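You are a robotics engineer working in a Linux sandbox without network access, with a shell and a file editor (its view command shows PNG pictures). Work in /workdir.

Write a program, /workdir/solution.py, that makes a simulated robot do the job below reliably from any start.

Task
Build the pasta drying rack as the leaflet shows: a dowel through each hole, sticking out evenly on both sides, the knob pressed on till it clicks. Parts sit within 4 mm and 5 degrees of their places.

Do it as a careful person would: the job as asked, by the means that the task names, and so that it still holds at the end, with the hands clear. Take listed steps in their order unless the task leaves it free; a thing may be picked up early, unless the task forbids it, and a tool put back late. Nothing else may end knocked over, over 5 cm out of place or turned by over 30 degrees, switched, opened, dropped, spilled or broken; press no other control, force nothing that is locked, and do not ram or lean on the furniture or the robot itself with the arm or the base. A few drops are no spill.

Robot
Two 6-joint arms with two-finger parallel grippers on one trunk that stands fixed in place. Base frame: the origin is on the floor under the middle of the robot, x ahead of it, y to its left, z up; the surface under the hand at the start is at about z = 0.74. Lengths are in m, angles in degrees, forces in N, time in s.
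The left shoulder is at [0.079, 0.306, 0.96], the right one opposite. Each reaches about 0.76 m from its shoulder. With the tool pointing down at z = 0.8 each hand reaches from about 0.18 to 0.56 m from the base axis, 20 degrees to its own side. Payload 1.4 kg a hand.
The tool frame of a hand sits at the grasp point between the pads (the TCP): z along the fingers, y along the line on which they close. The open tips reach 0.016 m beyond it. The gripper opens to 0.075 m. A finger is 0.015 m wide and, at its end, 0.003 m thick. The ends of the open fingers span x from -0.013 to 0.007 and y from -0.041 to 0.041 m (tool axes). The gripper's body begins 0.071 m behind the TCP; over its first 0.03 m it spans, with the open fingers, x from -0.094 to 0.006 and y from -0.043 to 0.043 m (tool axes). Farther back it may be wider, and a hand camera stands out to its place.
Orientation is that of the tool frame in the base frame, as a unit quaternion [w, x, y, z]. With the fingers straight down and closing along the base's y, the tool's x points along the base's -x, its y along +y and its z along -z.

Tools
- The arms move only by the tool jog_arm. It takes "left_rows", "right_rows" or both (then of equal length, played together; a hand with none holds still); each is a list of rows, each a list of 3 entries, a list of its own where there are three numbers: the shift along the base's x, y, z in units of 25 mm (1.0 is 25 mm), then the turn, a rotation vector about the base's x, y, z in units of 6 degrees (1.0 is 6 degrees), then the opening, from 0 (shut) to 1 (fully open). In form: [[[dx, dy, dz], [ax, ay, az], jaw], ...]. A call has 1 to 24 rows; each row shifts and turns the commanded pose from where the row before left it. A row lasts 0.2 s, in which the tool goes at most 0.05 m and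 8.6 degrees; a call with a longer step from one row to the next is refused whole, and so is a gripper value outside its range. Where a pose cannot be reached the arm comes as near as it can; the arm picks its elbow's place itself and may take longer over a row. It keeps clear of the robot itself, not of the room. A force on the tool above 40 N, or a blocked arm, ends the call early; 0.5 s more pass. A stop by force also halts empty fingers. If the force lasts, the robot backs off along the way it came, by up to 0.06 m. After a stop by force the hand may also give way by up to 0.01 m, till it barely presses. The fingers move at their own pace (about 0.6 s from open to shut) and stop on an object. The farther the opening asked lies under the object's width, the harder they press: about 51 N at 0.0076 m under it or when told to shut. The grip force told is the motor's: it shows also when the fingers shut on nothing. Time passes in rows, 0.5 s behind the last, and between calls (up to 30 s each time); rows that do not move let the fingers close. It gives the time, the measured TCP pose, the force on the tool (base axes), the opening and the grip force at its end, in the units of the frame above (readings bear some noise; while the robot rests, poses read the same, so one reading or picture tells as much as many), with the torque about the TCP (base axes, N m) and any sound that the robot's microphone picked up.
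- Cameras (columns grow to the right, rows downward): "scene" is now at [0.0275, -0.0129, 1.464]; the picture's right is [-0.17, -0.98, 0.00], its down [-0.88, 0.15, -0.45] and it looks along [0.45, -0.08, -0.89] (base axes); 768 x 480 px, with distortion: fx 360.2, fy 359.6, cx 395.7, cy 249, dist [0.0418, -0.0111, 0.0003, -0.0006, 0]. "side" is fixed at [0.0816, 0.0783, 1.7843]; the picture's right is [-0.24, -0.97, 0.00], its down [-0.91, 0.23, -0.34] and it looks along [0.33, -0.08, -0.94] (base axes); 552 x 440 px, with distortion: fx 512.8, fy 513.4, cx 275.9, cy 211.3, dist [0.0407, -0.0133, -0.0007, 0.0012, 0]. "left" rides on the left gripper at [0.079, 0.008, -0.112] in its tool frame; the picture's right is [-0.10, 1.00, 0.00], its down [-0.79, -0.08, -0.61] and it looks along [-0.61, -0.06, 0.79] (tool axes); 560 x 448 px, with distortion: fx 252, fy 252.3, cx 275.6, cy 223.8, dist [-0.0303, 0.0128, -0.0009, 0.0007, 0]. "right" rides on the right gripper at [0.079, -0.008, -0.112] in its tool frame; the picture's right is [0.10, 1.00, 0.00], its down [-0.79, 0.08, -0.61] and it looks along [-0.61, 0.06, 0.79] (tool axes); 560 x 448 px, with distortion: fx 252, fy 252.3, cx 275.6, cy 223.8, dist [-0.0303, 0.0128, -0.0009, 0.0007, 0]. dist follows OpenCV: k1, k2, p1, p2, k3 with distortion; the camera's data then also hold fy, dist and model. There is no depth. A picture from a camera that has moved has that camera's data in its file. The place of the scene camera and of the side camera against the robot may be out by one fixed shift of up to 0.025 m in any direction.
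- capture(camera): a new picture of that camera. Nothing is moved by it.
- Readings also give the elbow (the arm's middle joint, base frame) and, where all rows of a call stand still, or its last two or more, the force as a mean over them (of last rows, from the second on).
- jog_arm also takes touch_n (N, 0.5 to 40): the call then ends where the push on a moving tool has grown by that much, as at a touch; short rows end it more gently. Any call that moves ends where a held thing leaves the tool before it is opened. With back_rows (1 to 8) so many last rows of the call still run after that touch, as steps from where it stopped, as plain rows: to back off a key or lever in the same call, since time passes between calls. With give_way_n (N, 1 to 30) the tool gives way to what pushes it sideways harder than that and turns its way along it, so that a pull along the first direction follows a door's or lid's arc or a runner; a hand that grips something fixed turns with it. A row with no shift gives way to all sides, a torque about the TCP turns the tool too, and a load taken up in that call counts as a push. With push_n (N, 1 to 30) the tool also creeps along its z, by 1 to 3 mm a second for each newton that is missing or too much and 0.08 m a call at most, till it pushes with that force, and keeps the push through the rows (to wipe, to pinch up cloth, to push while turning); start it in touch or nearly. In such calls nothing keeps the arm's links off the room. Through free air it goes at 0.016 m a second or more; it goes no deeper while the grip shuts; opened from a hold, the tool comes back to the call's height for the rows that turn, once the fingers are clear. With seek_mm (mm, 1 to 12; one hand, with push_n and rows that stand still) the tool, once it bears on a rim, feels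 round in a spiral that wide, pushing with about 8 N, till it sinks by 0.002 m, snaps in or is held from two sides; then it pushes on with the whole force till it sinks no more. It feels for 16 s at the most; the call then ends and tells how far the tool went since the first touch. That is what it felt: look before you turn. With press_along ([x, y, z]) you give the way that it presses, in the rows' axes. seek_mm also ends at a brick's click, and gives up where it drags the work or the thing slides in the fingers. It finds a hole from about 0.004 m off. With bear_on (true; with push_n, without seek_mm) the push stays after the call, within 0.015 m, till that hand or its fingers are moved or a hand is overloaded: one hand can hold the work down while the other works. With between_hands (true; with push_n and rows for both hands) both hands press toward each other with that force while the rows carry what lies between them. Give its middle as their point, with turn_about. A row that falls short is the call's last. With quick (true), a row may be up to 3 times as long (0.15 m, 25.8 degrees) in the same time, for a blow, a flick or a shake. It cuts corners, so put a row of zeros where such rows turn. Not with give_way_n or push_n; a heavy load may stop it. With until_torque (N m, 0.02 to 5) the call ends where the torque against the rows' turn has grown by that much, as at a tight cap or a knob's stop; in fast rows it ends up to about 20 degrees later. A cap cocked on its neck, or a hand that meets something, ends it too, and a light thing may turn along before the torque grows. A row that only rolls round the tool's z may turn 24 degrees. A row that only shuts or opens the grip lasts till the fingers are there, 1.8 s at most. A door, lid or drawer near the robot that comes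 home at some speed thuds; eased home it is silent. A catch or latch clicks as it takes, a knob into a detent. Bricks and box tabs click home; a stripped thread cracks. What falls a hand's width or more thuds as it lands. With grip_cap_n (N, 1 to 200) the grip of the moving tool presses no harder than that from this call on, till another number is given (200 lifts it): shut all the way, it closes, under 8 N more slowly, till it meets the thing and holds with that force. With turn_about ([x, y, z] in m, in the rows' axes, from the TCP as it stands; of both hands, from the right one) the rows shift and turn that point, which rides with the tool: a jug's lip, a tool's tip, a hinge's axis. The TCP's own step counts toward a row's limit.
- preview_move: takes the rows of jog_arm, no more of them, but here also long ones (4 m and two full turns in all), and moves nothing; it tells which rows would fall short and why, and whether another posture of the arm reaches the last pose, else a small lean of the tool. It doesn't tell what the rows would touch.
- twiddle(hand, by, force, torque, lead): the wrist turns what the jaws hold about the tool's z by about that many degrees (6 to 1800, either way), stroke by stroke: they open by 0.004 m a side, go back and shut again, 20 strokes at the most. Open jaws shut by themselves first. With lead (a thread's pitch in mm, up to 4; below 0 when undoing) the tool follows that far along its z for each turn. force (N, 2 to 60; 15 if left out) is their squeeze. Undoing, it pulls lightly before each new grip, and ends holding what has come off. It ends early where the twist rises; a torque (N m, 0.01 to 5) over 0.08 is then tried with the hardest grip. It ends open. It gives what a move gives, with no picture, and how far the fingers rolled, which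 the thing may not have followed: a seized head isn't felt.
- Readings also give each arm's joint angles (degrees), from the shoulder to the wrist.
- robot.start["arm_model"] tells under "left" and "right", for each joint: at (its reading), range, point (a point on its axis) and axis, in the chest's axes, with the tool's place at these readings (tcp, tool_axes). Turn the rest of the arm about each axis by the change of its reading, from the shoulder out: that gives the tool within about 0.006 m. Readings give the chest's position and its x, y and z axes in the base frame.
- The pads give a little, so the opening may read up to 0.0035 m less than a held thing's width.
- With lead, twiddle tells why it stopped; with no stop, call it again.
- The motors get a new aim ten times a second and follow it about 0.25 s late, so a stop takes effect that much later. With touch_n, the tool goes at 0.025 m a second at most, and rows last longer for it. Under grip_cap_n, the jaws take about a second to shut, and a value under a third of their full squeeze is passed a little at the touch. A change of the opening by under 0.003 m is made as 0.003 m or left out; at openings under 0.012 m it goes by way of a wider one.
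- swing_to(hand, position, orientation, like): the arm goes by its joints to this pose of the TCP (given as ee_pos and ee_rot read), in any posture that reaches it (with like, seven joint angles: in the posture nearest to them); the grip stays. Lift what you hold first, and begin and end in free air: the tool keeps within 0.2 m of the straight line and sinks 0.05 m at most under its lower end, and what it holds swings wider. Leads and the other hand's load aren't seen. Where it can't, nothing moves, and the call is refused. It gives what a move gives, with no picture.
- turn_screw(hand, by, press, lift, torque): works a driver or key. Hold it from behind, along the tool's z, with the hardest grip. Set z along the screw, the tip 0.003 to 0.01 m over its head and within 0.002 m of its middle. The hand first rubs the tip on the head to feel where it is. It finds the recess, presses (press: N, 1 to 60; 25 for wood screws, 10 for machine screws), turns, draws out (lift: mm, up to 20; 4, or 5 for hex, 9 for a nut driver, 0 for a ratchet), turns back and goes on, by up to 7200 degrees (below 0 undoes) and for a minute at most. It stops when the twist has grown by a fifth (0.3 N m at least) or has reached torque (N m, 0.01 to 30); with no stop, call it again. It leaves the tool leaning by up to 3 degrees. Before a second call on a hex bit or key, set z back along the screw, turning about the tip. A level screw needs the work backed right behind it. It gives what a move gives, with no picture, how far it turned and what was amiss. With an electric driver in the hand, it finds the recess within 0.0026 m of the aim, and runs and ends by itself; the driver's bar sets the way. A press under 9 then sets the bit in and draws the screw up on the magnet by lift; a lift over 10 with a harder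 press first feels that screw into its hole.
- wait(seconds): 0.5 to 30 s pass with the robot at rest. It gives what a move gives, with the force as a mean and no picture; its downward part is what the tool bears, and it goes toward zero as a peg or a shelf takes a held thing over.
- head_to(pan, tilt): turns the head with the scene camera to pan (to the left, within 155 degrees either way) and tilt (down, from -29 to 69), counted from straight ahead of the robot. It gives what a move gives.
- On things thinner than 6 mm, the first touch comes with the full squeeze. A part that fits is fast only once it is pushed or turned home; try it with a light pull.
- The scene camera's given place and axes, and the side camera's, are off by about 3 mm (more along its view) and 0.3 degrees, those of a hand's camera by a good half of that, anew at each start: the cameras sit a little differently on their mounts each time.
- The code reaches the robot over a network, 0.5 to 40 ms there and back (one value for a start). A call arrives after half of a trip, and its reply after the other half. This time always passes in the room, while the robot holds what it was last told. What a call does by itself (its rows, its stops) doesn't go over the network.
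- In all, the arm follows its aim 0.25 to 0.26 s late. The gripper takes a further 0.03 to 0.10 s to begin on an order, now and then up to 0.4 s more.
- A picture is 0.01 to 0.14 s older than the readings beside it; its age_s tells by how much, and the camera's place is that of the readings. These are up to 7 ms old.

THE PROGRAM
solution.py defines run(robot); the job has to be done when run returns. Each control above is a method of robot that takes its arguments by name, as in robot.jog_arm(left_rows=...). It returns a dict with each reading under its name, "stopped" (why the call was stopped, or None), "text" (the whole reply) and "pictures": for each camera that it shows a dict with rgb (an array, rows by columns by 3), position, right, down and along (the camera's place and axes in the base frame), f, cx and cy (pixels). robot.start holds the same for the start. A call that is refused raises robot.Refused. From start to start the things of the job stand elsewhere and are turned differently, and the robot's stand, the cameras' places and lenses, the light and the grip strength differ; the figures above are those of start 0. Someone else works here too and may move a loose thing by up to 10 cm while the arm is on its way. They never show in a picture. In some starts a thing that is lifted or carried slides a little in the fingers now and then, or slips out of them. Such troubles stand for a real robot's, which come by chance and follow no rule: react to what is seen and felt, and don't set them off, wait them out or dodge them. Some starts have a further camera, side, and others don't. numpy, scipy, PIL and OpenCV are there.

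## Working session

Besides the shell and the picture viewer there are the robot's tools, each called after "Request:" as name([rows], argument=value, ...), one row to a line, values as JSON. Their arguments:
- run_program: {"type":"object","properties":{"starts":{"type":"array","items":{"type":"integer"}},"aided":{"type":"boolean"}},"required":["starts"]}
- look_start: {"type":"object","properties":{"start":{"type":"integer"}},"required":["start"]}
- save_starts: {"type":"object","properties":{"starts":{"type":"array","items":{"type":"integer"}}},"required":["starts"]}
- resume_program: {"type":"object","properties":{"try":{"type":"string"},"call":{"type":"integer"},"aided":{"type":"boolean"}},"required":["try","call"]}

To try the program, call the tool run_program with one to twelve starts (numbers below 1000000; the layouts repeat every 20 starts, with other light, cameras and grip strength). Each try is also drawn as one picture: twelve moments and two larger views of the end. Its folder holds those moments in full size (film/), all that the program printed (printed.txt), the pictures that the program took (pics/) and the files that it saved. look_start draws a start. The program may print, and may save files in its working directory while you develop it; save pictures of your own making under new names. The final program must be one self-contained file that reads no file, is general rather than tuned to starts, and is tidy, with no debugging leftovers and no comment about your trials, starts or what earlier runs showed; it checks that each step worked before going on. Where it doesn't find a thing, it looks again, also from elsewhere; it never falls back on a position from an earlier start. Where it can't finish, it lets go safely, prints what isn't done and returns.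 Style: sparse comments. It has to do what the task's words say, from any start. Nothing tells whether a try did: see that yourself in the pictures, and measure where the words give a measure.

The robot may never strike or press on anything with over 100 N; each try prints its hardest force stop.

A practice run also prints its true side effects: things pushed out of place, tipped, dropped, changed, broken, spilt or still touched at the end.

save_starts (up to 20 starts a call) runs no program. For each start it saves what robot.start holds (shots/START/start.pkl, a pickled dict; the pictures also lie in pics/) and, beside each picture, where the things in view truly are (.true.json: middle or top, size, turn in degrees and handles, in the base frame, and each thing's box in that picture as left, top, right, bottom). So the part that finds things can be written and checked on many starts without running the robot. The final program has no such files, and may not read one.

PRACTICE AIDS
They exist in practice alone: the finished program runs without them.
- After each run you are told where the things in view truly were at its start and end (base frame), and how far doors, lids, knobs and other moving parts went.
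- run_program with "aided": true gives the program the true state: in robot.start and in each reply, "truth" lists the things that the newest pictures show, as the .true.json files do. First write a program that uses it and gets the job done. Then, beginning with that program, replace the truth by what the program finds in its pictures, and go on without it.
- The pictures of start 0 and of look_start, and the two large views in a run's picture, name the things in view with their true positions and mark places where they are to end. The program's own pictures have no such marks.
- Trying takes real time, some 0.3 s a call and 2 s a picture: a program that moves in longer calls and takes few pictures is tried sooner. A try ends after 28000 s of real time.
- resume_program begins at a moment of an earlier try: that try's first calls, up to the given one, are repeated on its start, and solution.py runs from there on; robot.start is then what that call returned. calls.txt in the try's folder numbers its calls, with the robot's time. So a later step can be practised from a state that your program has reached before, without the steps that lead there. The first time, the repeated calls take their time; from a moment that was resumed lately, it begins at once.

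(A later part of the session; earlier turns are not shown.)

```bash
cd /workdir; cat src/c_find.py src/d_arm.py
```

```text
# ---------------------------------------------------------------- finding parts on the table

CELL = 0.002
GRID = np.stack(np.meshgrid(np.arange(380) * CELL + 0.1, np.arange(600) * CELL - 0.6, indexing='ij'), -1)
LYING = np.array([[0, 0, 1], [0, -1, 0], [1, 0, 0.0]])
LEAFLET_TOP, LEAFLET_LEAN = 1.005, 29


def plane(z):
    return np.dstack([GRID, np.full(GRID.shape[:2], z)])


def white_balance(pic):
    """The gains that give the table top its usual colour."""
    view = View(pic, Body(camera_pose(pic)), None)
    uv = view.project(plane(TABLE)[50:250:3, 100:500:3])
    rgb = view.sample(view.rgb, uv)[view.within(uv)]
    rgb = rgb[(rgb.max(1) > 110) & (rgb.max(1) < 250) & (rgb.max(1) < 1.33 * rgb.min(1))]
    if len(rgb) < 200:
        return 1.0
    gain = np.array([205, 201, 184]) / np.median(rgb, 0)
    return gain * np.clip(gain[1], 0.9, 1.15) / gain[1]


def top_view(view, z, bodies=()):
    """The colour classes as seen from above at this height, and where neither arms nor the bodies hide them."""
    P, eye = plane(z), view.eye.place
    uv, coarse = view.project(P), P[::2, ::2].reshape(-1, 3)
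    free = view.sees(coarse)
    for body in bodies:
        back = inv(body.world)
        free &= ~body.shape.hides(apply(back, eye), apply(back, coarse), 0.003)
    free = np.kron(free.reshape(P[::2, ::2].shape[:2]), np.ones((2, 2), bool))
    known = free & view.within(uv) & ((P - eye) @ view.eye.world[:3, 2] > 0.05)
    return view.sample(view.kinds, uv), known.astype(np.float32)


def outside(P, half, yaw):
    d = abs(P @ turn(Z, yaw)[:2, :2]) - half
    return norm(np.maximum(d, 0), axis=-1) + np.minimum(d.max(-1), 0)


def matches(inner, outer, known, half, border, yaws, count):
    """The best places (score, xy, yaw) for a rectangle of one class with a border of another on both sides."""
    def share(image, kernel, caution):
        kernel = (kernel / kernel.sum()).astype(np.float32)
        part, seen = (cv2.filter2D(m, -1, kernel, borderType=cv2.BORDER_CONSTANT) for m in (image * known, known))
        return part / (seen + caution * (1 - seen))

    n = int((norm(half) + border[1]) / CELL) + 1
    P = np.stack(np.meshgrid(*[np.arange(-n, n + 1) * CELL] * 2, indexing='ij'), -1)
    best, angle = np.zeros(known.shape, np.float32), np.zeros(known.shape)
    for yaw in yaws:
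        d = outside(P, half, yaw)
        side = (d > border[0]) & (d < border[1]) & (P @ turn(Z, yaw)[:2, 1] > 0)
        score = share(inner, ramp(-d, -CELL / 2, CELL / 2), 0.5) * share(outer, side, 0.1) * share(outer, side[::-1, ::-1], 0.1)
        angle[score > best], best = yaw, np.maximum(score, best)
    found = []
    for _ in range(count):
        k = np.unravel_index(best.argmax(), best.shape)
        found.append((float(best[k]), GRID[k], angle[k]))
        best[outside(GRID - GRID[k], np.multiply(half, 1.6), angle[k]) < 0.006] = 0
    return found


def guesses(view, shape, count, bodies):
    """Likely loose parts of this shape besides the known bodies; each guess lists the ways in which it may lie."""
    z, colour, half, border, step, least = {FOOT: (0.762, WOOD, FOOT_HALF, (0.014, 0.028), 5, 0.52),
                                            POST: (0.758, WOOD, (0.136, POST_HALF), (0.008, 0.022), 2.5, 0.4),
                                            DOWEL: (0.757, PALE, (DOWEL_HALF, 0.004), (0.004, 0.012), 1.5, 0.4),
                                            KNOB: (0.756, RED, (0.011, 0.011), (0.01, 0.02), 180, 0.5)}[shape]
    kinds, known = top_view(view, z, bodies)
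    inner, known = kinds[..., colour] * (1 - kinds[..., LIGHT]), known * (1 - kinds[..., DARK])
    outer = np.maximum(kinds[..., LIGHT], kinds[..., WOOD if shape is DOWEL else LIGHT])
    for score, xy, yaw in matches(inner, outer, known, half, border, np.arange(0, 180, step), count):
        T = pose(turn(Z, yaw), [*xy, {FOOT: TABLE, POST: TABLE + POST_HALF}.get(shape, z)])
        if score < least:
            return
        if shape is POST:
            yield [T @ spin(Z, end) @ pose(LYING) @ spin(Z, roll) @ shift(-s * Z)
                   for end in (0, 180) for roll in (0, 90) for s in (0.128, 0.144)]
        else:
            yield T @ shift(np.outer([0, -0.016, 0.016], X)) if shape is DOWEL else [T]


def find_leaflet(view):
    """The pose of the leaflet's foot line, from its upper edge."""
    kinds, known = top_view(view, LEAFLET_TOP)
    known *= (abs(GRID[..., 1]) < 0.45) & (GRID[..., 0] > 0.5)
    paper = kinds[..., LIGHT] * view.sample(ramp(view.rgb.max(2), 125, 150), view.project(plane(LEAFLET_TOP)))
    score, xy, yaw = matches(paper, 1 - paper, known, (0.05, 0.21), (0.0, 0.02), np.arange(-6, 6.1), 1)[0]
    run = (LEAFLET_TOP - TABLE) * np.tan(rad(LEAFLET_LEAN))
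    return score, pose(turn(Z, yaw), [*xy, TABLE]) @ shift((0.045 - run) * X)


# ---------------------------------------------------------------- arms

OPENING = 0.075
PARKED = rad([-50, -10, 115, 60, 90, 0])
LEVERS = np.array([0.45, 0.45, 0.4, 0.25, 0.2, 0.15])
STIFFNESS = np.array([330, 330, 450, 13, 13, 13])
FINGER = np.array([[-0.003, 0.002, 0.006, 0.009], [-0.006, 0.002, -0.008, 0.012], [-0.014, 0.004, -0.026, 0.017],
                   [-0.012, 0.010, -0.048, 0.018], [-0.04, 0.008, -0.05, 0.018], [-0.012, 0.014, -0.068, 0.02],
                   [-0.046, 0.014, -0.068, 0.02], [-0.078, 0.012, -0.068, 0.02]])
FINGERTIPS = [0, 1, len(FINGER), len(FINGER) + 1]
PALM = np.array([[x, y, -0.082, 0.022] for x in (-0.015, -0.073) for y in (-0.033, 0, 0.033)]
                + [[-0.044, 0, z, 0.034] for z in (-0.11, -0.145, -0.185)])
STALK = np.array([[x, 0, -0.125, 0.011] for x in (0.0, 0.02, 0.04, 0.06)] + [[0.085, 0, -0.12, 0.022]])
LINKS = [(4, 4, 0, 0.042), (3, 3, 0, 0.045), (2, 2, 0, 0.065), (1, 2, 0.7, 0.05),
         (2, 3, 0.25, 0.048), (2, 3, 0.5, 0.048), (2, 3, 0.75, 0.048)]


class Trouble(Exception):
    pass


class Slipped(Trouble):
    pass


def travel(a, b):
    return norm((a - b) * LEVERS, axis=-1)


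def hand_beads(width):
    finger = FINGER + [0, width / 2, 0, 0]
    return np.vstack([finger, finger * [1, -1, 1, 1], PALM])


def carried(T, beads):
    P = apply(T, beads[:, :3])
    return np.concatenate([P, np.broadcast_to(beads[:, 3:], P.shape[:-1] + (1,))], -1)


def headroom(beads):
    """Height above whatever may lie on the table."""
    return (beads[..., 2] - beads[..., 3]).min(-1) - TABLE - 0.03


class Obstacles:
    """The solids of some bodies, and spheres."""

    def __init__(self, bodies, beads=()):
        solids = [(b.world, *s) for b in bodies for s in b.shape.solids]
        back = inv([T @ shift((lo + hi) / 2) for T, lo, hi, _ in solids]).astype(np.float32)
        self.R, self.p = back[:, :3, :3].transpose(2, 1, 0).reshape(3, -1), back[:, :3, 3].T
        self.half = np.array([(hi - lo) / 2 for _, lo, hi, _ in solids], np.float32).T
        self.radius, self.beads = np.array([s[3] for s in solids], np.float32), np.array(beads, np.float32)

    def distance(self, beads):
        P = beads[..., :3].reshape(-1, 3).astype(np.float32)
        d = abs((P @ self.R).reshape(len(P), *self.p.shape) + self.p) - self.half
        out = np.maximum(d, 0)
        d = (np.sqrt((out * out).sum(1)) + np.minimum(d.max(1), 0) - self.radius).min(1)
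        if len(self.beads):
            c = self.beads[:, :3]
            apart = np.sqrt(np.maximum((P * P).sum(1)[:, None] - 2 * P @ c.T + (c * c).sum(1), 0))
            d = np.minimum(d, (apart - self.beads[:, 3]).min(1) - 0.012)
        return (d.reshape(beads.shape[:-1]) - beads[..., 3]).min(-1)


class Arm:
    def __init__(self, rig, side, reply):
        self.rig, self.side, belief = rig, side, rig.belief
        self.chain = Chain(reply['arm_model'][side], reply['chest position'])
        self.flange = belief.forget(Flange(self.chain), np.diag(rad([0.9, 0.9, 0.9, 2.0, 2.0, 2.0]) ** 2))
        self.hand = belief.forget(Body(np.eye(4), self.flange), spread(0.9, 0.2))
        self.told = None
        self.read(reply)
        self.mount = inv(self.told) @ camera_pose(reply['pictures'][side])
        self.eye = belief.forget(Body(self.mount.copy(), self.hand), spread(1.5, 0.2))
        self.aim, self.jaw, self.balks = self.told, self.width / OPENING, []

    def read(self, reply):
        w, *v = reply[self.side + '_ee_rot']
        self.width = reply[self.side + '_width']
        self.update(pose(Rotation.from_quat([*v, w]).as_matrix(), reply[self.side + '_ee_pos']))

    def update(self, told):
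        """Play and sag are learnt from pictures, but hold only near where they were seen."""
        if self.told is not None:
            d = gap(told, self.told)
            way = norm(d[:3]) + 0.2 * norm(d[3:])
            keep = np.exp(-way / 0.12) * (1 - 0.05 * ramp(way, 0.0005, 0.002))
            self.hand.T = nudge(np.eye(4), keep * gap(self.hand.T, np.eye(4)))
            self.rig.belief.fade(self.hand, keep, (1 - keep ** 2) * spread(0.9, 0.2))
        self.told = told
        self.flange.q = self.chain.inverse(told)
        self.flange.step(0.0)

    @property
    def T(self):
        return self.hand.world

    @property
    def q(self):
        return self.flange.q

    @property
    def other(self):
        return self.rig.arms[self is self.rig.arms[0]]

    @property
    def load(self):
        return next((b for b in self.rig.parts if b.parent is self.hand), None)

    def joints(self, T):
        """The joint readings at which the hand truly has this pose."""
        return self.chain.inverse(T @ inv(self.hand.T)) - self.flange.offsets

    def error(self, T):
        return gap(self.chain.forward(self.joints(T))[0], self.told)

    def beads(self, q, width=None, loaded=True):
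        """Spheres that fill the arm and what it holds."""
        T, P, _ = self.chain.forward(q + self.flange.offsets)
        own = [hand_beads(self.width if width is None else width), STALK]
        own += [carried(inv(self.T) @ b.world, b.shape.beads) for b in self.rig.things if loaded and b.rides_on(self.hand)]
        links = [np.insert(P[..., a, :] * (1 - s) + P[..., b, :] * s, 3, r, -1) for a, b, s, r in LINKS]
        return np.concatenate([carried(T @ self.hand.T, np.vstack(own)), np.stack(links, -2)], -2)

    def obstacles(self, skip=(), beads=()):
        return Obstacles([b for b in self.rig.things + self.rig.fixtures if b not in skip and not b.rides_on(self.hand)], beads)

    def comfort(self, T, obstacles, width, loaded=False):
        """Degrees or millimetres to spare at the worst pose of each sequence; the fingertips may go close."""
        Q = self.joints(T)
        spare = self.chain.margin(Q).min(-1) - 4
        for q in self.balks:
            spare = np.minimum(spare, 1 + 250 * travel(Q, q).min(-1))
        good = spare > 0
        if good.any():
            beads = self.beads(Q[good], width, loaded)
            beads[..., FINGERTIPS, 3] -= 0.008
            spare[good] = np.minimum(spare[good], 1000 * obstacles.distance(beads).min(-1))
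        return 30 * np.tanh(spare / 30)

    def play(self, aims, rest=2, jaw=None):
        """Send the arm through these commanded poses, one row each."""
        self.jaw = self.jaw if jaw is None else jaw / OPENING
        aims = [self.aim] + list(aims)
        aims = np.array(aims + aims[-1:] * rest)
        rows = [[(d[:3] / 0.025).tolist(), (deg(d[3:]) / 6).tolist(), min(self.jaw, 1.0)] for d in gap(aims[1:], aims[:-1])]
        for k in range(0, len(rows), 24):
            reply = self.rig.call('jog_arm', **{self.side + '_rows': rows[k:k + 24]})
            stopped = reply['stopped'] or 'out of reach' in reply['text'] and 'out of reach'
            self.aim = self.told if stopped else aims[min(k + 24, len(rows))]
            self.rig.feel()
            if stopped:
                self.balks.append(self.q)
                raise Trouble(f'the {self.side} arm was stopped: {stopped}')

    def shift(self, d, pace=0.02, rest=2):
        d = np.r_[d, np.zeros(6 - len(d))]
        n = int(max(norm(d[:3]) / pace, norm(d[3:]) / min(6 * pace, rad(7)))) + 1
        self.play([nudge(self.aim, d * k / n) for k in range(1, n + 1)], rest)

    def line(self, T, pace=0.012):
        self.shift(self.error(T), pace)

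    def settle(self, T, within=0.0012):
        self.line(T)
        for _ in range(3):
            d = self.error(T)
            if norm(d[:3]) > 0.009:
                raise Trouble(f'something is in the way of the {self.side} hand')
            if norm(d[:3]) > within or norm(d[3:]) > 6 * within:
                self.shift(d, rest=1)

    def grip(self, width):
        try:
            self.play([], jaw=width)
        except Slipped:
            raise
        except Trouble:
            self.play([])

    def bear(self, force, steady):
        """Add to the force on what the hand holds, by bending the soft joints, and keep it over the steady pose."""
        q = self.chain.inverse(self.aim) + force @ self.chain.jacobian(self.q)[:3] / STIFFNESS
        drift = gap(steady, self.told) * [1, 1, 0, 1, 1, 1]
        self.shift(gap(self.chain.forward(q)[0], self.aim) + 0.6 * drift, 0.004, 1)

    def route(self, goal):
        """Joint-space waypoints to the goal that keep clear of everything, or None."""
        obstacles, ends = self.obstacles(beads=self.other.beads(self.other.q, loaded=False)), np.array([self.q, goal])

        def room(Q):
            beads = self.beads(Q)
            return np.stack([obstacles.distance(beads), headroom(beads)], -1)

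        def clear(Q):
            need = np.minimum(0.022, (at_ends - 0.002 + 0.12 * travel(Q[:, None], ends)[..., None]).min(1))
            return (room(Q) >= need).all(1)

        def free(a, b):
            return clear(np.linspace(a, b, int(travel(a, b) / 0.012) + 2)).all()

        at_ends = room(ends)
        if at_ends[1, 0] < min(at_ends[0, 0], -0.01) or self.chain.margin(goal) < 1:
            return None
        if free(*ends):
            return [goal]
        rng, first, last = self.rig.rng, [], []
        for scatter in (0.25, 0.5):
            T = self.chain.forward(ends)[0][rng.integers(2, size=300)]
            away = rng.normal(size=(300, 3)) * 0.15 * scatter + 0.05 * Z - T[:, :3, 2] * rng.uniform(0, 0.12, (300, 1))
            vias = ends[0] + rng.uniform(size=(500, 1)) * (goal - ends[0]) + rng.normal(size=(500, 6)) * scatter
            vias = np.vstack([self.chain.inverse(shift(away) @ T), vias + rad([0, -15, -5, 0, 0, 0])])
            vias = vias[self.chain.margin(vias) > 4]
            vias = vias[clear(vias)]
            vias = vias[np.argsort(travel(vias[:, None], ends).sum(1))]
            for via in np.vstack([vias[:80], vias[80::4]]):
                a, b = free(ends[0], via), free(via, goal)
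                if a and b:
                    return [via, goal]
                pairs = [(via, q) for q in last if a] + [(p, via) for p in first if b]
                for p, q in sorted(pairs, key=lambda pair: travel(*pair))[:6]:
                    if free(p, q):
                        return [p, q, goal]
                first, last = first + [via] * int(a), last + [via] * int(b)
        return None

    def go(self, goal, jaw=None):
        """Move through free air to a pose or to joint angles."""
        goal = self.joints(goal) if goal.ndim == 2 else goal
        path = self.route(goal)
        if path is None:
            raise Trouble(f'there is no free way for the {self.side} arm')
        aims, start = [], self.chain.inverse(self.aim)
        for end in path:
            n, excess = 0, 2
            while excess > 1:
                n = max(n + 1, int(n * excess))
                leg = self.chain.forward(np.linspace(start, end, n + 1))[0]
                steps = gap(leg[1:], leg[:-1])
                excess = max(norm(steps[:, :3], axis=1).max() / 0.035, norm(steps[:, 3:], axis=1).max() / rad(8))
            aims, start = aims + list(leg[1:]) + [leg[-1]], end
        self.play(aims, 2, jaw)

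    def park(self):
        if self.load is None and travel(self.q, PARKED) > 0.03:
            self.go(PARKED)

    def back_off(self):
        """Get clear of what is near, by the straight move that leaves most room."""
        ways = unit(np.array([Z, X + 0.6 * Z, -self.T[:3, 2], Z - self.T[:3, 2]]))
        moves = ways[:, None] * np.array([0.04, 0.02])[:, None]
        T = shift(moves.reshape(-1, 1, 3) * [[0.5], [1]]) @ self.T
        obstacles = self.obstacles(beads=self.other.beads(self.other.q, loaded=False))
        ease = self.comfort(T.reshape(-1, 1, 4, 4), obstacles, self.width, True).reshape(-1, 2).sum(1)
        self.shift(moves.reshape(-1, 3)[np.argmax(ease + 3 * np.repeat(ways[:, 2], 2))])

    def viewpoints(self, points, near, far, sweep=(), count=9000):
        """Free postures in which this hand's camera sees all the points, and the camera's places in them."""
        rng, points = self.rig.rng, np.atleast_2d(points)
        toward = unit(rng.normal(size=(count, 3)) * [1, 1, 0.7] + 0.5 * unit(points[0] - self.chain.base) - 0.7 * Z)
        side = unit(np.cross(Z, toward))
        R = np.stack([np.cross(side, toward), side, toward], -1) @ turn(Z, rng.normal(size=count) * 70)
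        R = R @ turn(Y, rng.uniform(6, 50, count)) @ turn(X, rng.uniform(-25, 25, count))
        eyes = points.mean(0) - toward * rng.uniform(near, far, (count, 1))
        T = pose(R, eyes - R @ self.eye.T[:3, 3])
        Q, C = self.joints(T), apply(inv(T @ self.eye.T), points)
        keep = (self.chain.margin(Q) > 8) & (abs(C[..., :2]) < C[..., 2:] * [0.95, 0.78]).all((1, 2))
        Q, T, eyes, other = Q[keep], T[keep], eyes[keep], self.other.beads(self.other.q, loaded=False)
        keep = (sight(self.eye.T[:3, 3], apply(inv(T), points), hand_beads(OPENING)) > 0.003).all(1)
        keep &= (sight(eyes, points, other) > 0).all(1)
        Q, eyes = Q[keep], eyes[keep]
        beads = self.beads(Q, OPENING)
        keep = (self.obstacles(beads=np.vstack([other, *sweep])).distance(beads) > 0.025) & (headroom(beads) > 0.01)
        if keep.sum() < 25 and count < 30000:
            return self.viewpoints(points, near, 1.1 * far, sweep, 4 * count)
        return Q[keep], eyes[keep]

    def visit(self, Q, score):
        """Go to the best of these postures that can be got to."""
        for k in np.argsort(-score)[:6]:
            try:
                self.go(Q[k], OPENING)
                return k
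            except Slipped:
                raise
            except Trouble:
                continue
        raise Trouble(f'the {self.side} camera has no place to look from')
```

```bash
cd /workdir; cat src/e_rig.py; sed -n 1,260p src/f_job.py
```

```text
# ---------------------------------------------------------------- the robot and what it knows of the table

Handling = namedtuple('Handling', 'name grasps turns opening width way tip depth')


def grasps_from_above(places, tilts, depth, yaws=(0,)):
    return np.array([shift(place) @ spin(Z, yaw) @ spin(Y, -tilt) @ pose(DOWN) @ shift([0.003, 0, -depth])
                     for place in places for yaw in yaws for tilt in tilts])


POST_GRASPS = grasps_from_above(np.outer([0.098, 0.118, 0.146, 0.166], X), range(-25, 6, 5), 0.002)
HANDLING = {
    FOOT: Handling('foot', grasps_from_above([[0, (FOOT_HALF[1] + MORTISE_HALF[1]) / 2, 0.023]], range(-20, 21, 10), 0.009, (0, 180)),
                   spin(Z, [0, 180]), 0.067, FOOT_HALF[1] - MORTISE_HALF[1], -Z, np.zeros(3), 0.0),
    POST: Handling('post', np.concatenate([spin(Z, roll) @ pose(LYING.T) @ POST_GRASPS for roll in (0, 90, 180, 270)]),
                   spin(Z, [0]), 0.055, 2 * POST_HALF, -Z, np.zeros(3), TENON),
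    DOWEL: Handling('dowel', grasps_from_above([-0.112 * X], range(-40, 41, 10), 0.004, (0, 180)),
                    spin(Z, [0, 180]), 0.03, 2 * DOWEL_RADIUS, X, DOWEL_HALF * X, DOWEL_HALF + POST_HALF),
    KNOB: Handling('knob', grasps_from_above([0 * X], (0, 10, 20, 25, 30, 35, 40, 45), 0.005),
                   spin(Z, np.arange(0, 360, 15)), 0.055, 2 * KNOB_RADIUS, -Z, -KNOB_RADIUS * Z, PIN)}


def fixture(lo, hi, T=np.eye(4)):
    shape = Shape()
    shape.solids = [(np.array(lo, float), np.array(hi, float), 0.0)]
    return Body(T, shape=shape)


class Rig:
    def __init__(self, robot):
        self.robot, self.belief, self.rng = robot, Belief(), np.random.default_rng(0)
        self.parts = [self.belief.forget(Body(np.eye(4), None, shape), spread(0, 0))
                      for shape in [FOOT, POST, KNOB] + [DOWEL] * len(HOLES)]
        self.foot, self.post, self.knob, *self.dowels = self.parts
        self.missing, self.untouched, self.holes = list(self.parts), set(self.parts), [None] * len(HOLES)
        self.fixtures = [fixture([-1, -2, 0], [2, 2, TABLE]), fixture([-0.3, -0.43, 0.795], [0.158, 0.43, 0.862]),
                         fixture([-0.05, -0.04, 0.8], [0.05, 0.04, 1.5])]
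        self.gains = {name: white_balance(pic) for name, pic in robot.start['pictures'].items()}
        self.arms = [Arm(self, side, robot.start) for side in ('left', 'right')]
        self.scene_eye, self.sounds = None, []

    @property
    def things(self):
        """The parts whose places are known."""
        return [b for b in self.parts if not any(b is m or b.rides_on(m) for m in self.missing)]

    def lose(self, body):
        if body not in self.missing:
            self.missing.append(body)
        self.untouched.discard(body)
        self.holes = [None if dowel is body else dowel for dowel in self.holes]
        body.T, body.parent = body.world, None

    def call(self, name, **arguments):
        try:
            reply = getattr(self.robot, name)(**arguments)
        except self.robot.Refused as refusal:
            raise Trouble(f'{name} was refused: {refusal}')
        for arm in self.arms:
            arm.read(reply)
        self.sounds.append(str(reply.get('heard', '')))
        return reply

    def feel(self):
        for arm in self.arms:
            body = arm.load
            if body and arm.width < 0.6 * HANDLING[body.shape].width:
                self.lose(body)
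                raise Slipped(f'the {HANDLING[body.shape].name} slipped out of the {arm.side} hand')

    def picture(self, arm=None):
        name = arm.side if arm else 'scene'
        pic = self.robot.capture(camera=name)['pictures'][name]
        if arm:
            arm.update(camera_pose(pic) @ inv(arm.mount))
        elif self.scene_eye is None:
            self.scene_eye = self.belief.forget(Body(camera_pose(pic)), spread(12, 0.35))
        beads = [carried(a.T, hand_beads(a.width)) if a is arm else a.beads(a.q, loaded=False) for a in self.arms]
        return View(pic, arm.eye if arm else self.scene_eye, np.vstack(beads), self.gains[name])

    def astray(self, views, body):
        hits, in_sight = support(views, body)
        return in_sight >= 10 and hits < (0.25 if body.shape is KNOB else 0.45) * in_sight

    def observe(self, views, bodies):
        """Learn from the views; gives the bodies that aren't where they were believed to be."""
        bodies, saved = [b for b in bodies if b in self.things], self.belief.save()
        self.belief.fit(views, bodies, self.things)
        astray = [b for b in bodies if self.astray(views, b)]
        long = [b for b in bodies if b.shape.spine and b not in astray and b.parent is not self.foot]
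        slid = {b: b.T @ shift(d * b.shape.spine[0]) for b in long if (d := overshoot(views, b, self.things))}
        if astray or slid:
            self.belief.restore(saved)
            for body, T in slid.items():
                axis = body.shape.spine[0]
                body.T = body.T @ shift(axis * (apply(inv(body.T), T[:3, 3]) @ axis))
                self.belief.loosen(body, spread(3 * axis, 0, body.T[:3, :3]))
            self.belief.fit(views, [b for b in bodies if b not in astray], self.things)
        return astray

    def choose(self, views, body, ways, others=()):
        """Try each way in which the body may lie and keep the best, if the views bear it out."""
        best, kept = 0, None
        for T in ways:
            with self.belief.supposing():
                body.T = T
                self.belief.fit(views, [body, *others], self.things)
                hits, in_sight = support(views, body)
                if hits >= 4 and not self.astray(views, body) and 1000 + 2 * hits - in_sight > best + 1:
                    best, kept = 1000 + 2 * hits - in_sight, self.belief.save()
        if kept:
            self.belief.restore(kept)
        return kept is not None

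    def find(self, view):
        for shape in HANDLING:
            wanted = [b for b in self.missing if b.shape is shape]
            for ways in guesses(view, shape, len(wanted) + 3, self.things) if wanted else []:
                body, saved = wanted[0], self.belief.save()
                flat = body in self.untouched or shape is FOOT
                body.T = ways[0]
                self.belief.forget(body, spread([6, 6, 0.6], [0.1, 0.1, 2]) if flat else spread([7, 7, 6], 2))
                self.belief.tie(body, view.eye)
                self.missing.remove(body)
                if self.choose([view], body, ways):
                    wanted.remove(body)
                else:
                    self.missing.append(body)
                    self.belief.restore(saved)
                if not wanted:
                    break

    def look_around(self):
        """Views of the table: first from the head, then from the hands."""
        for arm in self.arms:
            arm.park()
        yield self.picture()
        for y in (0.05, -0.1, 0.25, -0.3, 0.0, -0.2):
            arm, spot = self.arms[y < 0], np.array([self.rng.uniform(0.3, 0.45), y, TABLE])
            if arm.load is None:
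                Q, eyes = arm.viewpoints(spot, 0.36, 0.45)
                arm.visit(Q, unit(eyes - spot)[:, 2])
                yield self.picture(arm)
                arm.park()

    def survey(self):
        """Check the parts that lie or stand on the table, and find those that are missing."""
        for view in self.look_around():
            loose = [b for b in self.things if b.parent is None]
            for body in loose:
                self.belief.loosen(body, spread([2, 2, 0.1], [0.05, 0.05, 1]))
            for body in self.observe([view], loose):
                self.lose(body)
            self.find(view)
            if not self.missing:
                return
        raise Trouble('not found: ' + ', '.join(HANDLING[b.shape].name for b in self.missing))

    def calibrate(self):
        """Learn each arm's joint offsets from unlike views of the parts."""
        for arm in self.arms:
            arm.other.park()
            seen = []
            for _ in range(4):
                large = [b for b in (self.foot, self.post) if b in self.things]
                if len(large) < 2:
                    raise Trouble('a part was moved')
                Q, eyes = arm.viewpoints([self.foot.place, apply(self.post.world, 0.14 * Z)], 0.27, 0.36)
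                room = np.minimum(arm.obstacles().distance(arm.beads(Q)), headroom(arm.beads(Q)))
                novelty = np.min([norm(Q - q, axis=1) for q in seen] or [Q[:, 0] * 0], 0)
                seen.append(Q[arm.visit(Q, np.minimum(novelty, 1.3) + unit(eyes - self.foot.place)[:, 2]
                                        + np.minimum(room, 0.06) * 30)])
                view = self.picture(arm)
                for body in self.observe([view], large + [self.knob] if len(seen) == 1 else self.things):
                    if body in large:
                        self.lose(body)

    def furnish(self):
        """Fence off the leaflet, the dowel rests and whatever stands beside the parts."""
        for arm in self.arms:
            arm.park()
        view = self.picture()
        self.observe([view], self.things)
        P = np.vstack([carried(b.world, b.shape.beads) for b in self.things])
        self.area = P[:, :2].min(0), P[:, :2].max(0)
        (_, right), (far, left) = self.area
        score, T = find_leaflet(view)
        if score < 0.15 or T[0, 3] < far:
            T = shift([far + 0.015, 0, TABLE])
        self.fixtures += [fixture([0, -0.5, -0.1], [0.1, 0.9, 0.31], T @ spin(Y, LEAFLET_LEAN)),
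                          fixture([0, left + 0.085, 0], [1, 1, 0.83]), fixture([0, -1, 0], [1, right - 0.085, 0.83])]
        self.rests = [fixture([-0.017, -0.02, -0.02], [0.017, 0.02, -0.003], d.world @ shift(end * X))
                      for d in self.dowels for end in (-0.083, 0.083)]


# ---------------------------------------------------------------- the job

HOVER, STANDOFF, EVEN = 0.05, 0.02, 0.0022
DIP = 1.6  # degrees; the loose post leans away from a push and would lock on a level dowel
DOWEL_SIGHTS = [(-0.003, 0), (-0.06, 0), (-0.003, -0.03)]
SEATED = shift((FOOT_HEIGHT - TENON) * Z) @ spin(Z, [90, -90])
CAPPED = shift((POST_TOP + KNOB_RADIUS) * Z) @ spin(Z, np.arange(0, 360, 15))
FOOT_RIM = np.array([[*p[:2], z, 0] for p in FOOT.rims[0] if p[2] < 0.001 for z in (0.001, 0.017)])
Plan = namedtuple('Plan', 'comfort arm body turn grasp seat')


def threaded(k):
    """The poses of a dowel in hole k, in the post's frame."""
    along = deg(np.arctan2(*hole_axis(k)[1::-1]))
    return np.concatenate([shift(HOLES[k] * Z) @ spin(Z, along + end) @ spin(Y, DIP) @ spin(X, np.arange(-90, 91, 15))
                           for end in (0, 180)])


def off_table(T):
    """The hand's pose, raised as far as needed to keep its fingertips off the table."""
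    lowest = apply(T, [[-0.011, 0, 0.016], [0.005, 0, 0.016]])[..., 2].min(-1)
    return shift(np.multiply.outer(np.maximum(TABLE + 0.001 - lowest, 0), Z)) @ T


class Job(Rig):
    def __init__(self, robot):
        super().__init__(robot)
        self.homes, self.clicked, self.first = {}, False, self.arms[0]

    # Planning

    def pick_comfort(self, arm, body):
        """By turn of the body and grasp."""
        how = HANDLING[body.shape]
        T = body.world @ how.turns[:, None] @ how.grasps
        raised = off_table(T)
        ease = arm.comfort(shift(np.outer([0, HOVER / 2, HOVER], Z)) @ raised[:, :, None], arm.obstacles([body]), how.opening)
        return ease - 500 * (raised - T)[..., 2, 3]

    def plan(self, bodies, host, seats, arms=None):
        """The most comfortable way to bring one of the bodies to one of the seats, which are in the host's frame."""
        how, best = HANDLING[bodies[0].shape], (-np.inf, Plan(-99, *[None] * 5))
        strokes = shift(-np.outer(np.linspace(0, how.depth + STANDOFF, 5), how.way))
        path = (host.world @ seats if host else seats)[:, None] @ strokes
        others = [b for b in self.things if b not in bodies and b not in (host, self.foot) and b.parent is not self.post]
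        room = 1000 * Obstacles(others + self.fixtures[1:]).distance(carried(path[:, -1], bodies[0].shape.beads)) + 10
        held = [arm for arm in self.arms if arm.load in bodies]
        for arm in held or arms or self.arms:
            if held:
                bodies, grasps, ease = [arm.load], inv(arm.load.T)[None], np.full((1, 1, 1), 30.0)
            else:
                grasps, ease = how.grasps, np.array([self.pick_comfort(arm, b) for b in bodies])
            obstacles = arm.obstacles(bodies if len(bodies) == 1 else ())
            remote = np.array([[norm(b.place - self.foot.place)] for b in bodies])
            for g in np.flatnonzero(ease.max((0, 1)) > 0):
                T = path @ grasps[g]
                fit = np.minimum(room, arm.comfort(np.concatenate([T, T[:, :1] @ shift(-0.04 * Z)], 1), obstacles, how.opening))
                comfort = np.minimum(fit.max(), 2 * ease[..., g])
                score = 2 * np.minimum(comfort, 15) + 0.4 * (fit.max() + ease[..., g]) - 150 * remote - 99 * (comfort < 0)
                b, t = np.unravel_index(score.argmax(), score.shape)
                if score.max() > best[0]:
                    best = score.max(), Plan(comfort[b, t], arm, bodies[b], how.turns[t], grasps[g], seats[fit.argmax()])
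        return best[1]

    def spare_dowels(self):
        return [d for d in self.dowels if d in self.things and d.parent is not self.post]

    def footing(self, body, T):
        """The room round a body if it lay there; the knob can be moved aside."""
        loose = [b for b in self.things if b.parent is None and b not in (body, self.knob)]
        beads = FOOT_RIM if body is self.foot else body.shape.beads
        return Obstacles(loose + self.fixtures[1:] + self.rests).distance(carried(T, beads))

    def rehearse(self, spot, first, least):
        """The least comfort of building with the foot on that spot and the hands taking turns, this one first."""
        with self.belief.supposing():
            self.knob.T = shift(-Z)
            worst = 30 if spot is self.foot.T else self.plan([self.foot], None, spot @ spin(Z, [0, 180])).comfort
            self.foot.T = spot
            for k in range(-1, len(HOLES)):
                if worst > least:
                    plan = (self.plan([self.post], self.foot, SEATED) if k < 0 else
                            self.plan(self.spare_dowels(), self.post, threaded(k), [first.other if k % 2 else first]))
                    worst = min(worst, plan.comfort)
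                    if plan.body:
                        plan.body.parent, plan.body.T = self.post if k >= 0 else self.foot, plan.seat
        return worst

    def knob_comfort(self, spot, place):
        """How well the knob could be fetched from this place with the finished rack a little nearer than that spot."""
        with self.belief.supposing():
            self.foot.T, self.knob.T = shift(0.012 * unit((place - spot)[:3, 3] * [1, 1, 0])) @ spot, place
            self.post.parent, self.post.T = self.foot, SEATED[0]
            for k, dowel in enumerate(self.dowels):
                dowel.parent, dowel.T = self.post, threaded(k)[0]
            room = 1000 * Obstacles([Body(spot, None, FOOT)]).distance(carried(place, KNOB.beads))
            return min(room, self.plan([self.knob], self.post, CAPPED).comfort) if room > 6 else -99

    def choose_spot(self):
        """Where the foot should stand, with room for the dowels' tails, and the hand for the first dowel."""
        (near, right), (far, left) = self.area
        spots = [self.foot.T]
        for yaw in (45, 135):
            for x in np.arange(max(near + 0.085, 0.27), far, 0.01):
                row = pose(turn(Z, yaw), [[x, y, TABLE] for y in np.arange(right, left, 0.004)])
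                room = self.footing(self.foot, row)
                if room.max() > 0.009:
                    spots.append(row[np.argmax(np.minimum(room, 0.03) - 0.1 * abs(row[:, 1, 3] - (left + right) / 2))])
        best = -np.inf, self.foot.T, self.arms[0]
        for spot in spots:
            bonus = 4 * (spot is self.foot.T) + 4 * (self.knob_comfort(spot, self.knob.T) > 5) - 20 * abs(spot[0, 3] - 0.4)
            for first in self.arms:
                least, most = best[0] - bonus, 18 if spot is self.foot.T else min(18, 9 + 400 * self.footing(self.foot, spot))
                comfort = min(self.rehearse(spot, first, least), most) if least < most else least
                if comfort > least:
                    best = comfort + bonus, spot, first
        return best[1:]

    # Moving parts

    def slacken(self, body, mm, degrees):
        """Allow for a held body having slid in the fingers."""
        B = np.eye(6)
        B[:3, 3:] = -skew(body.T[:3, 3])
        self.belief.loosen(body, B @ spread(mm, degrees) @ B.T)

    def jostle(self):
        """Allow for the rack having been touched."""
        self.belief.loosen(self.foot, spread([1.2, 1.2, 0.05], [0.1, 0.1, 0.5]))
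        if self.post.parent is self.foot:
            self.belief.loosen(self.post, spread(0.1, [0.8, 0.8, 0.4]))

    def confirm(self, arms, bodies):
        views = [self.picture(arm) for arm in arms]
        astray = self.observe(views, bodies)
        if astray:
            for body in astray:
                if body.parent in [arm.hand for arm in self.arms]:
                    self.slacken(body, [8, 1, 8], [2, 7, 2])
                else:
                    self.belief.loosen(body, spread([8, 8, 0.5], [0.3, 0.3, 4]) if body.parent is None else spread(0.5, 2))
            astray = self.observe(views, bodies)
        for body in astray:
            if body.parent is None:
                self.lose(body)
        if astray:
            raise Trouble(f'the {HANDLING[astray[0].shape].name} is not where it was')
        return views

    def inspect(self, arm, body, at):
        """Look at a body from two sides."""
        Q, eyes = arm.viewpoints(at, 0.18, 0.28)
        sides, last = unit(eyes - at), unit(arm.eye.place - at)
        for _ in range(2):
            last = sides[arm.visit(Q, np.minimum(norm(sides - last, axis=1), 1) + 0.5 * sides[:, 2] - travel(Q, arm.q))]
            self.confirm([arm], [body])

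    def grasp(self, arm, body, where, away):
        """Close the hand on a body, coming in against this direction; where() gives the hand's pose."""
        how = HANDLING[body.shape]
        arm.other.park()
        if self.belief.doubt(body, None, where()[:3, 3]) > 0.004:
            self.inspect(arm, body, body.place)
        arm.go(shift(HOVER * away) @ where(), how.opening)
        if body.parent is None:
            self.belief.loosen(body, spread([3, 3, 0.1], [0.05, 0.05, 1]))
        self.confirm([arm], [body])
        arm.settle(shift(0.6 * HOVER * away) @ where(), 0.002)
        self.confirm([arm], [body])
        try:
            arm.settle(where())
            arm.grip(0)
            if not -0.005 < arm.width - how.width < 0.003:
                raise Trouble(f'the {arm.side} hand missed the {how.name}')
        except Trouble:
            arm.grip(how.opening)
            arm.shift(HOVER * away)
            if body.parent is None:
                self.lose(body)
            raise
        self.homes.setdefault(body, body.T)
        self.untouched.discard(body)
        self.belief.attach(body, arm.hand)
        self.slacken(body, 1, 0.7)

    def pick(self, plan):
        plan.body.T = plan.body.T @ plan.turn
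        self.homes.pop(plan.body, None)
        self.grasp(plan.arm, plan.body, lambda: off_table(plan.body.world @ plan.grasp), Z)
        plan.arm.shift(0.02 * Z, 0.01, 0)
        plan.arm.back_off()
        self.slacken(plan.body, [3, 0.3, 3], [0.5, 3, 0.5])
        self.observe([self.picture(plan.arm), self.picture()], [plan.body])

    def put_down(self, arm, place):
        body, how = arm.load, HANDLING[arm.load.shape]
        arm.go(shift(HOVER * Z) @ place @ inv(body.T))
        self.slacken(body, [2, 0.5, 2], 1.5)
        self.observe([self.picture(arm), self.picture()], [body])
        arm.settle(shift(0.015 * Z) @ place @ inv(body.T), 0.002)
        arm.line(shift(-0.002 * Z) @ place @ inv(body.T), 0.005)
        body.parent, body.T = None, place
        self.belief.forget(body, spread([3, 3, 0.5], [0.1, 0.1, 2]))
        arm.grip(how.opening)
        arm.shift(HOVER * Z)
        self.confirm([arm], [body])

    def fetch(self, bodies, host, seats, rather=None):
        """Get one of the bodies into a hand so that it can reach a seat."""
        for _ in range(4):
            plan, held = self.plan(bodies, host, seats, rather and [rather]), [arm for arm in self.arms if arm.load in bodies]
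            if plan.comfort < 3:
                plan = self.plan(bodies, host, seats)
            if held and plan.comfort > 0:
                return plan
            if held:
                self.put_down(held[0], self.homes[held[0].load])
            elif plan.comfort > 0:
                self.pick(plan)
        raise Trouble(f'the {HANDLING[bodies[0].shape].name} cannot be brought to its place')

    def release(self, arm, host):
        body = arm.load
        self.belief.attach(body, host)
        arm.grip(HANDLING[body.shape].opening)
        arm.shift(-0.04 * arm.T[:3, 2], 0.012)
        self.jostle()

    def watch(self, arm, points, way, poses):
        """Bring the other hand's camera to two places, at right angles round the way in and clear of these poses."""
        eye = arm.other
        Q, places = eye.viewpoints(points, 0.15, 0.32, arm.beads(arm.joints(poses), HANDLING[arm.load.shape].opening))
        sides = unit(places - points[0])
        across = unit(np.cross(sides, way))
        worth = -3 * norm(places - points[0], axis=1) - 2 * (sides @ way + 0.2) ** 2
        for body in self.things:
            if body is not arm.load:
                at, ends = apply(inv(body.world), points[0]), apply(inv(body.world), places)
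                worth -= 3 * body.shape.hides(at, ends, 0.004 * (body.shape is DOWEL))
                if body.shape is arm.load.shape:
                    worth -= 0.5 * body.shape.hides(at, 2 * at - ends, 0.007)
        angle = norm(np.cross(across[:, None], across), axis=2)
        k = eye.visit(Q, worth + (worth + 1.5 * angle).max(1, initial=-9) + 0.2 * sides[:, 2] - 0.1 * travel(Q, eye.q))
        yield
        eye.visit(Q, worth + 1.5 * angle[k] - 0.1 * travel(Q, eye.q))
        yield

    def enter(self, plan, host, sights):
        """Line the held body up with its seat and start it in; sights are points to keep in view, from the mouth."""
        arm, body, how = plan.arm, plan.body, HANDLING[plan.body.shape]
        cameras = [arm.other, arm] if body.shape is KNOB else [arm.other]
        bodies = [body, host] + [self.foot] * (host is self.post)

        def goal(short):
            return host.world @ plan.seat @ shift(-np.multiply.outer(how.depth + short, how.way))

        def miss(short):
            return apply(goal(short), how.tip) - apply(body.world, how.tip)
```

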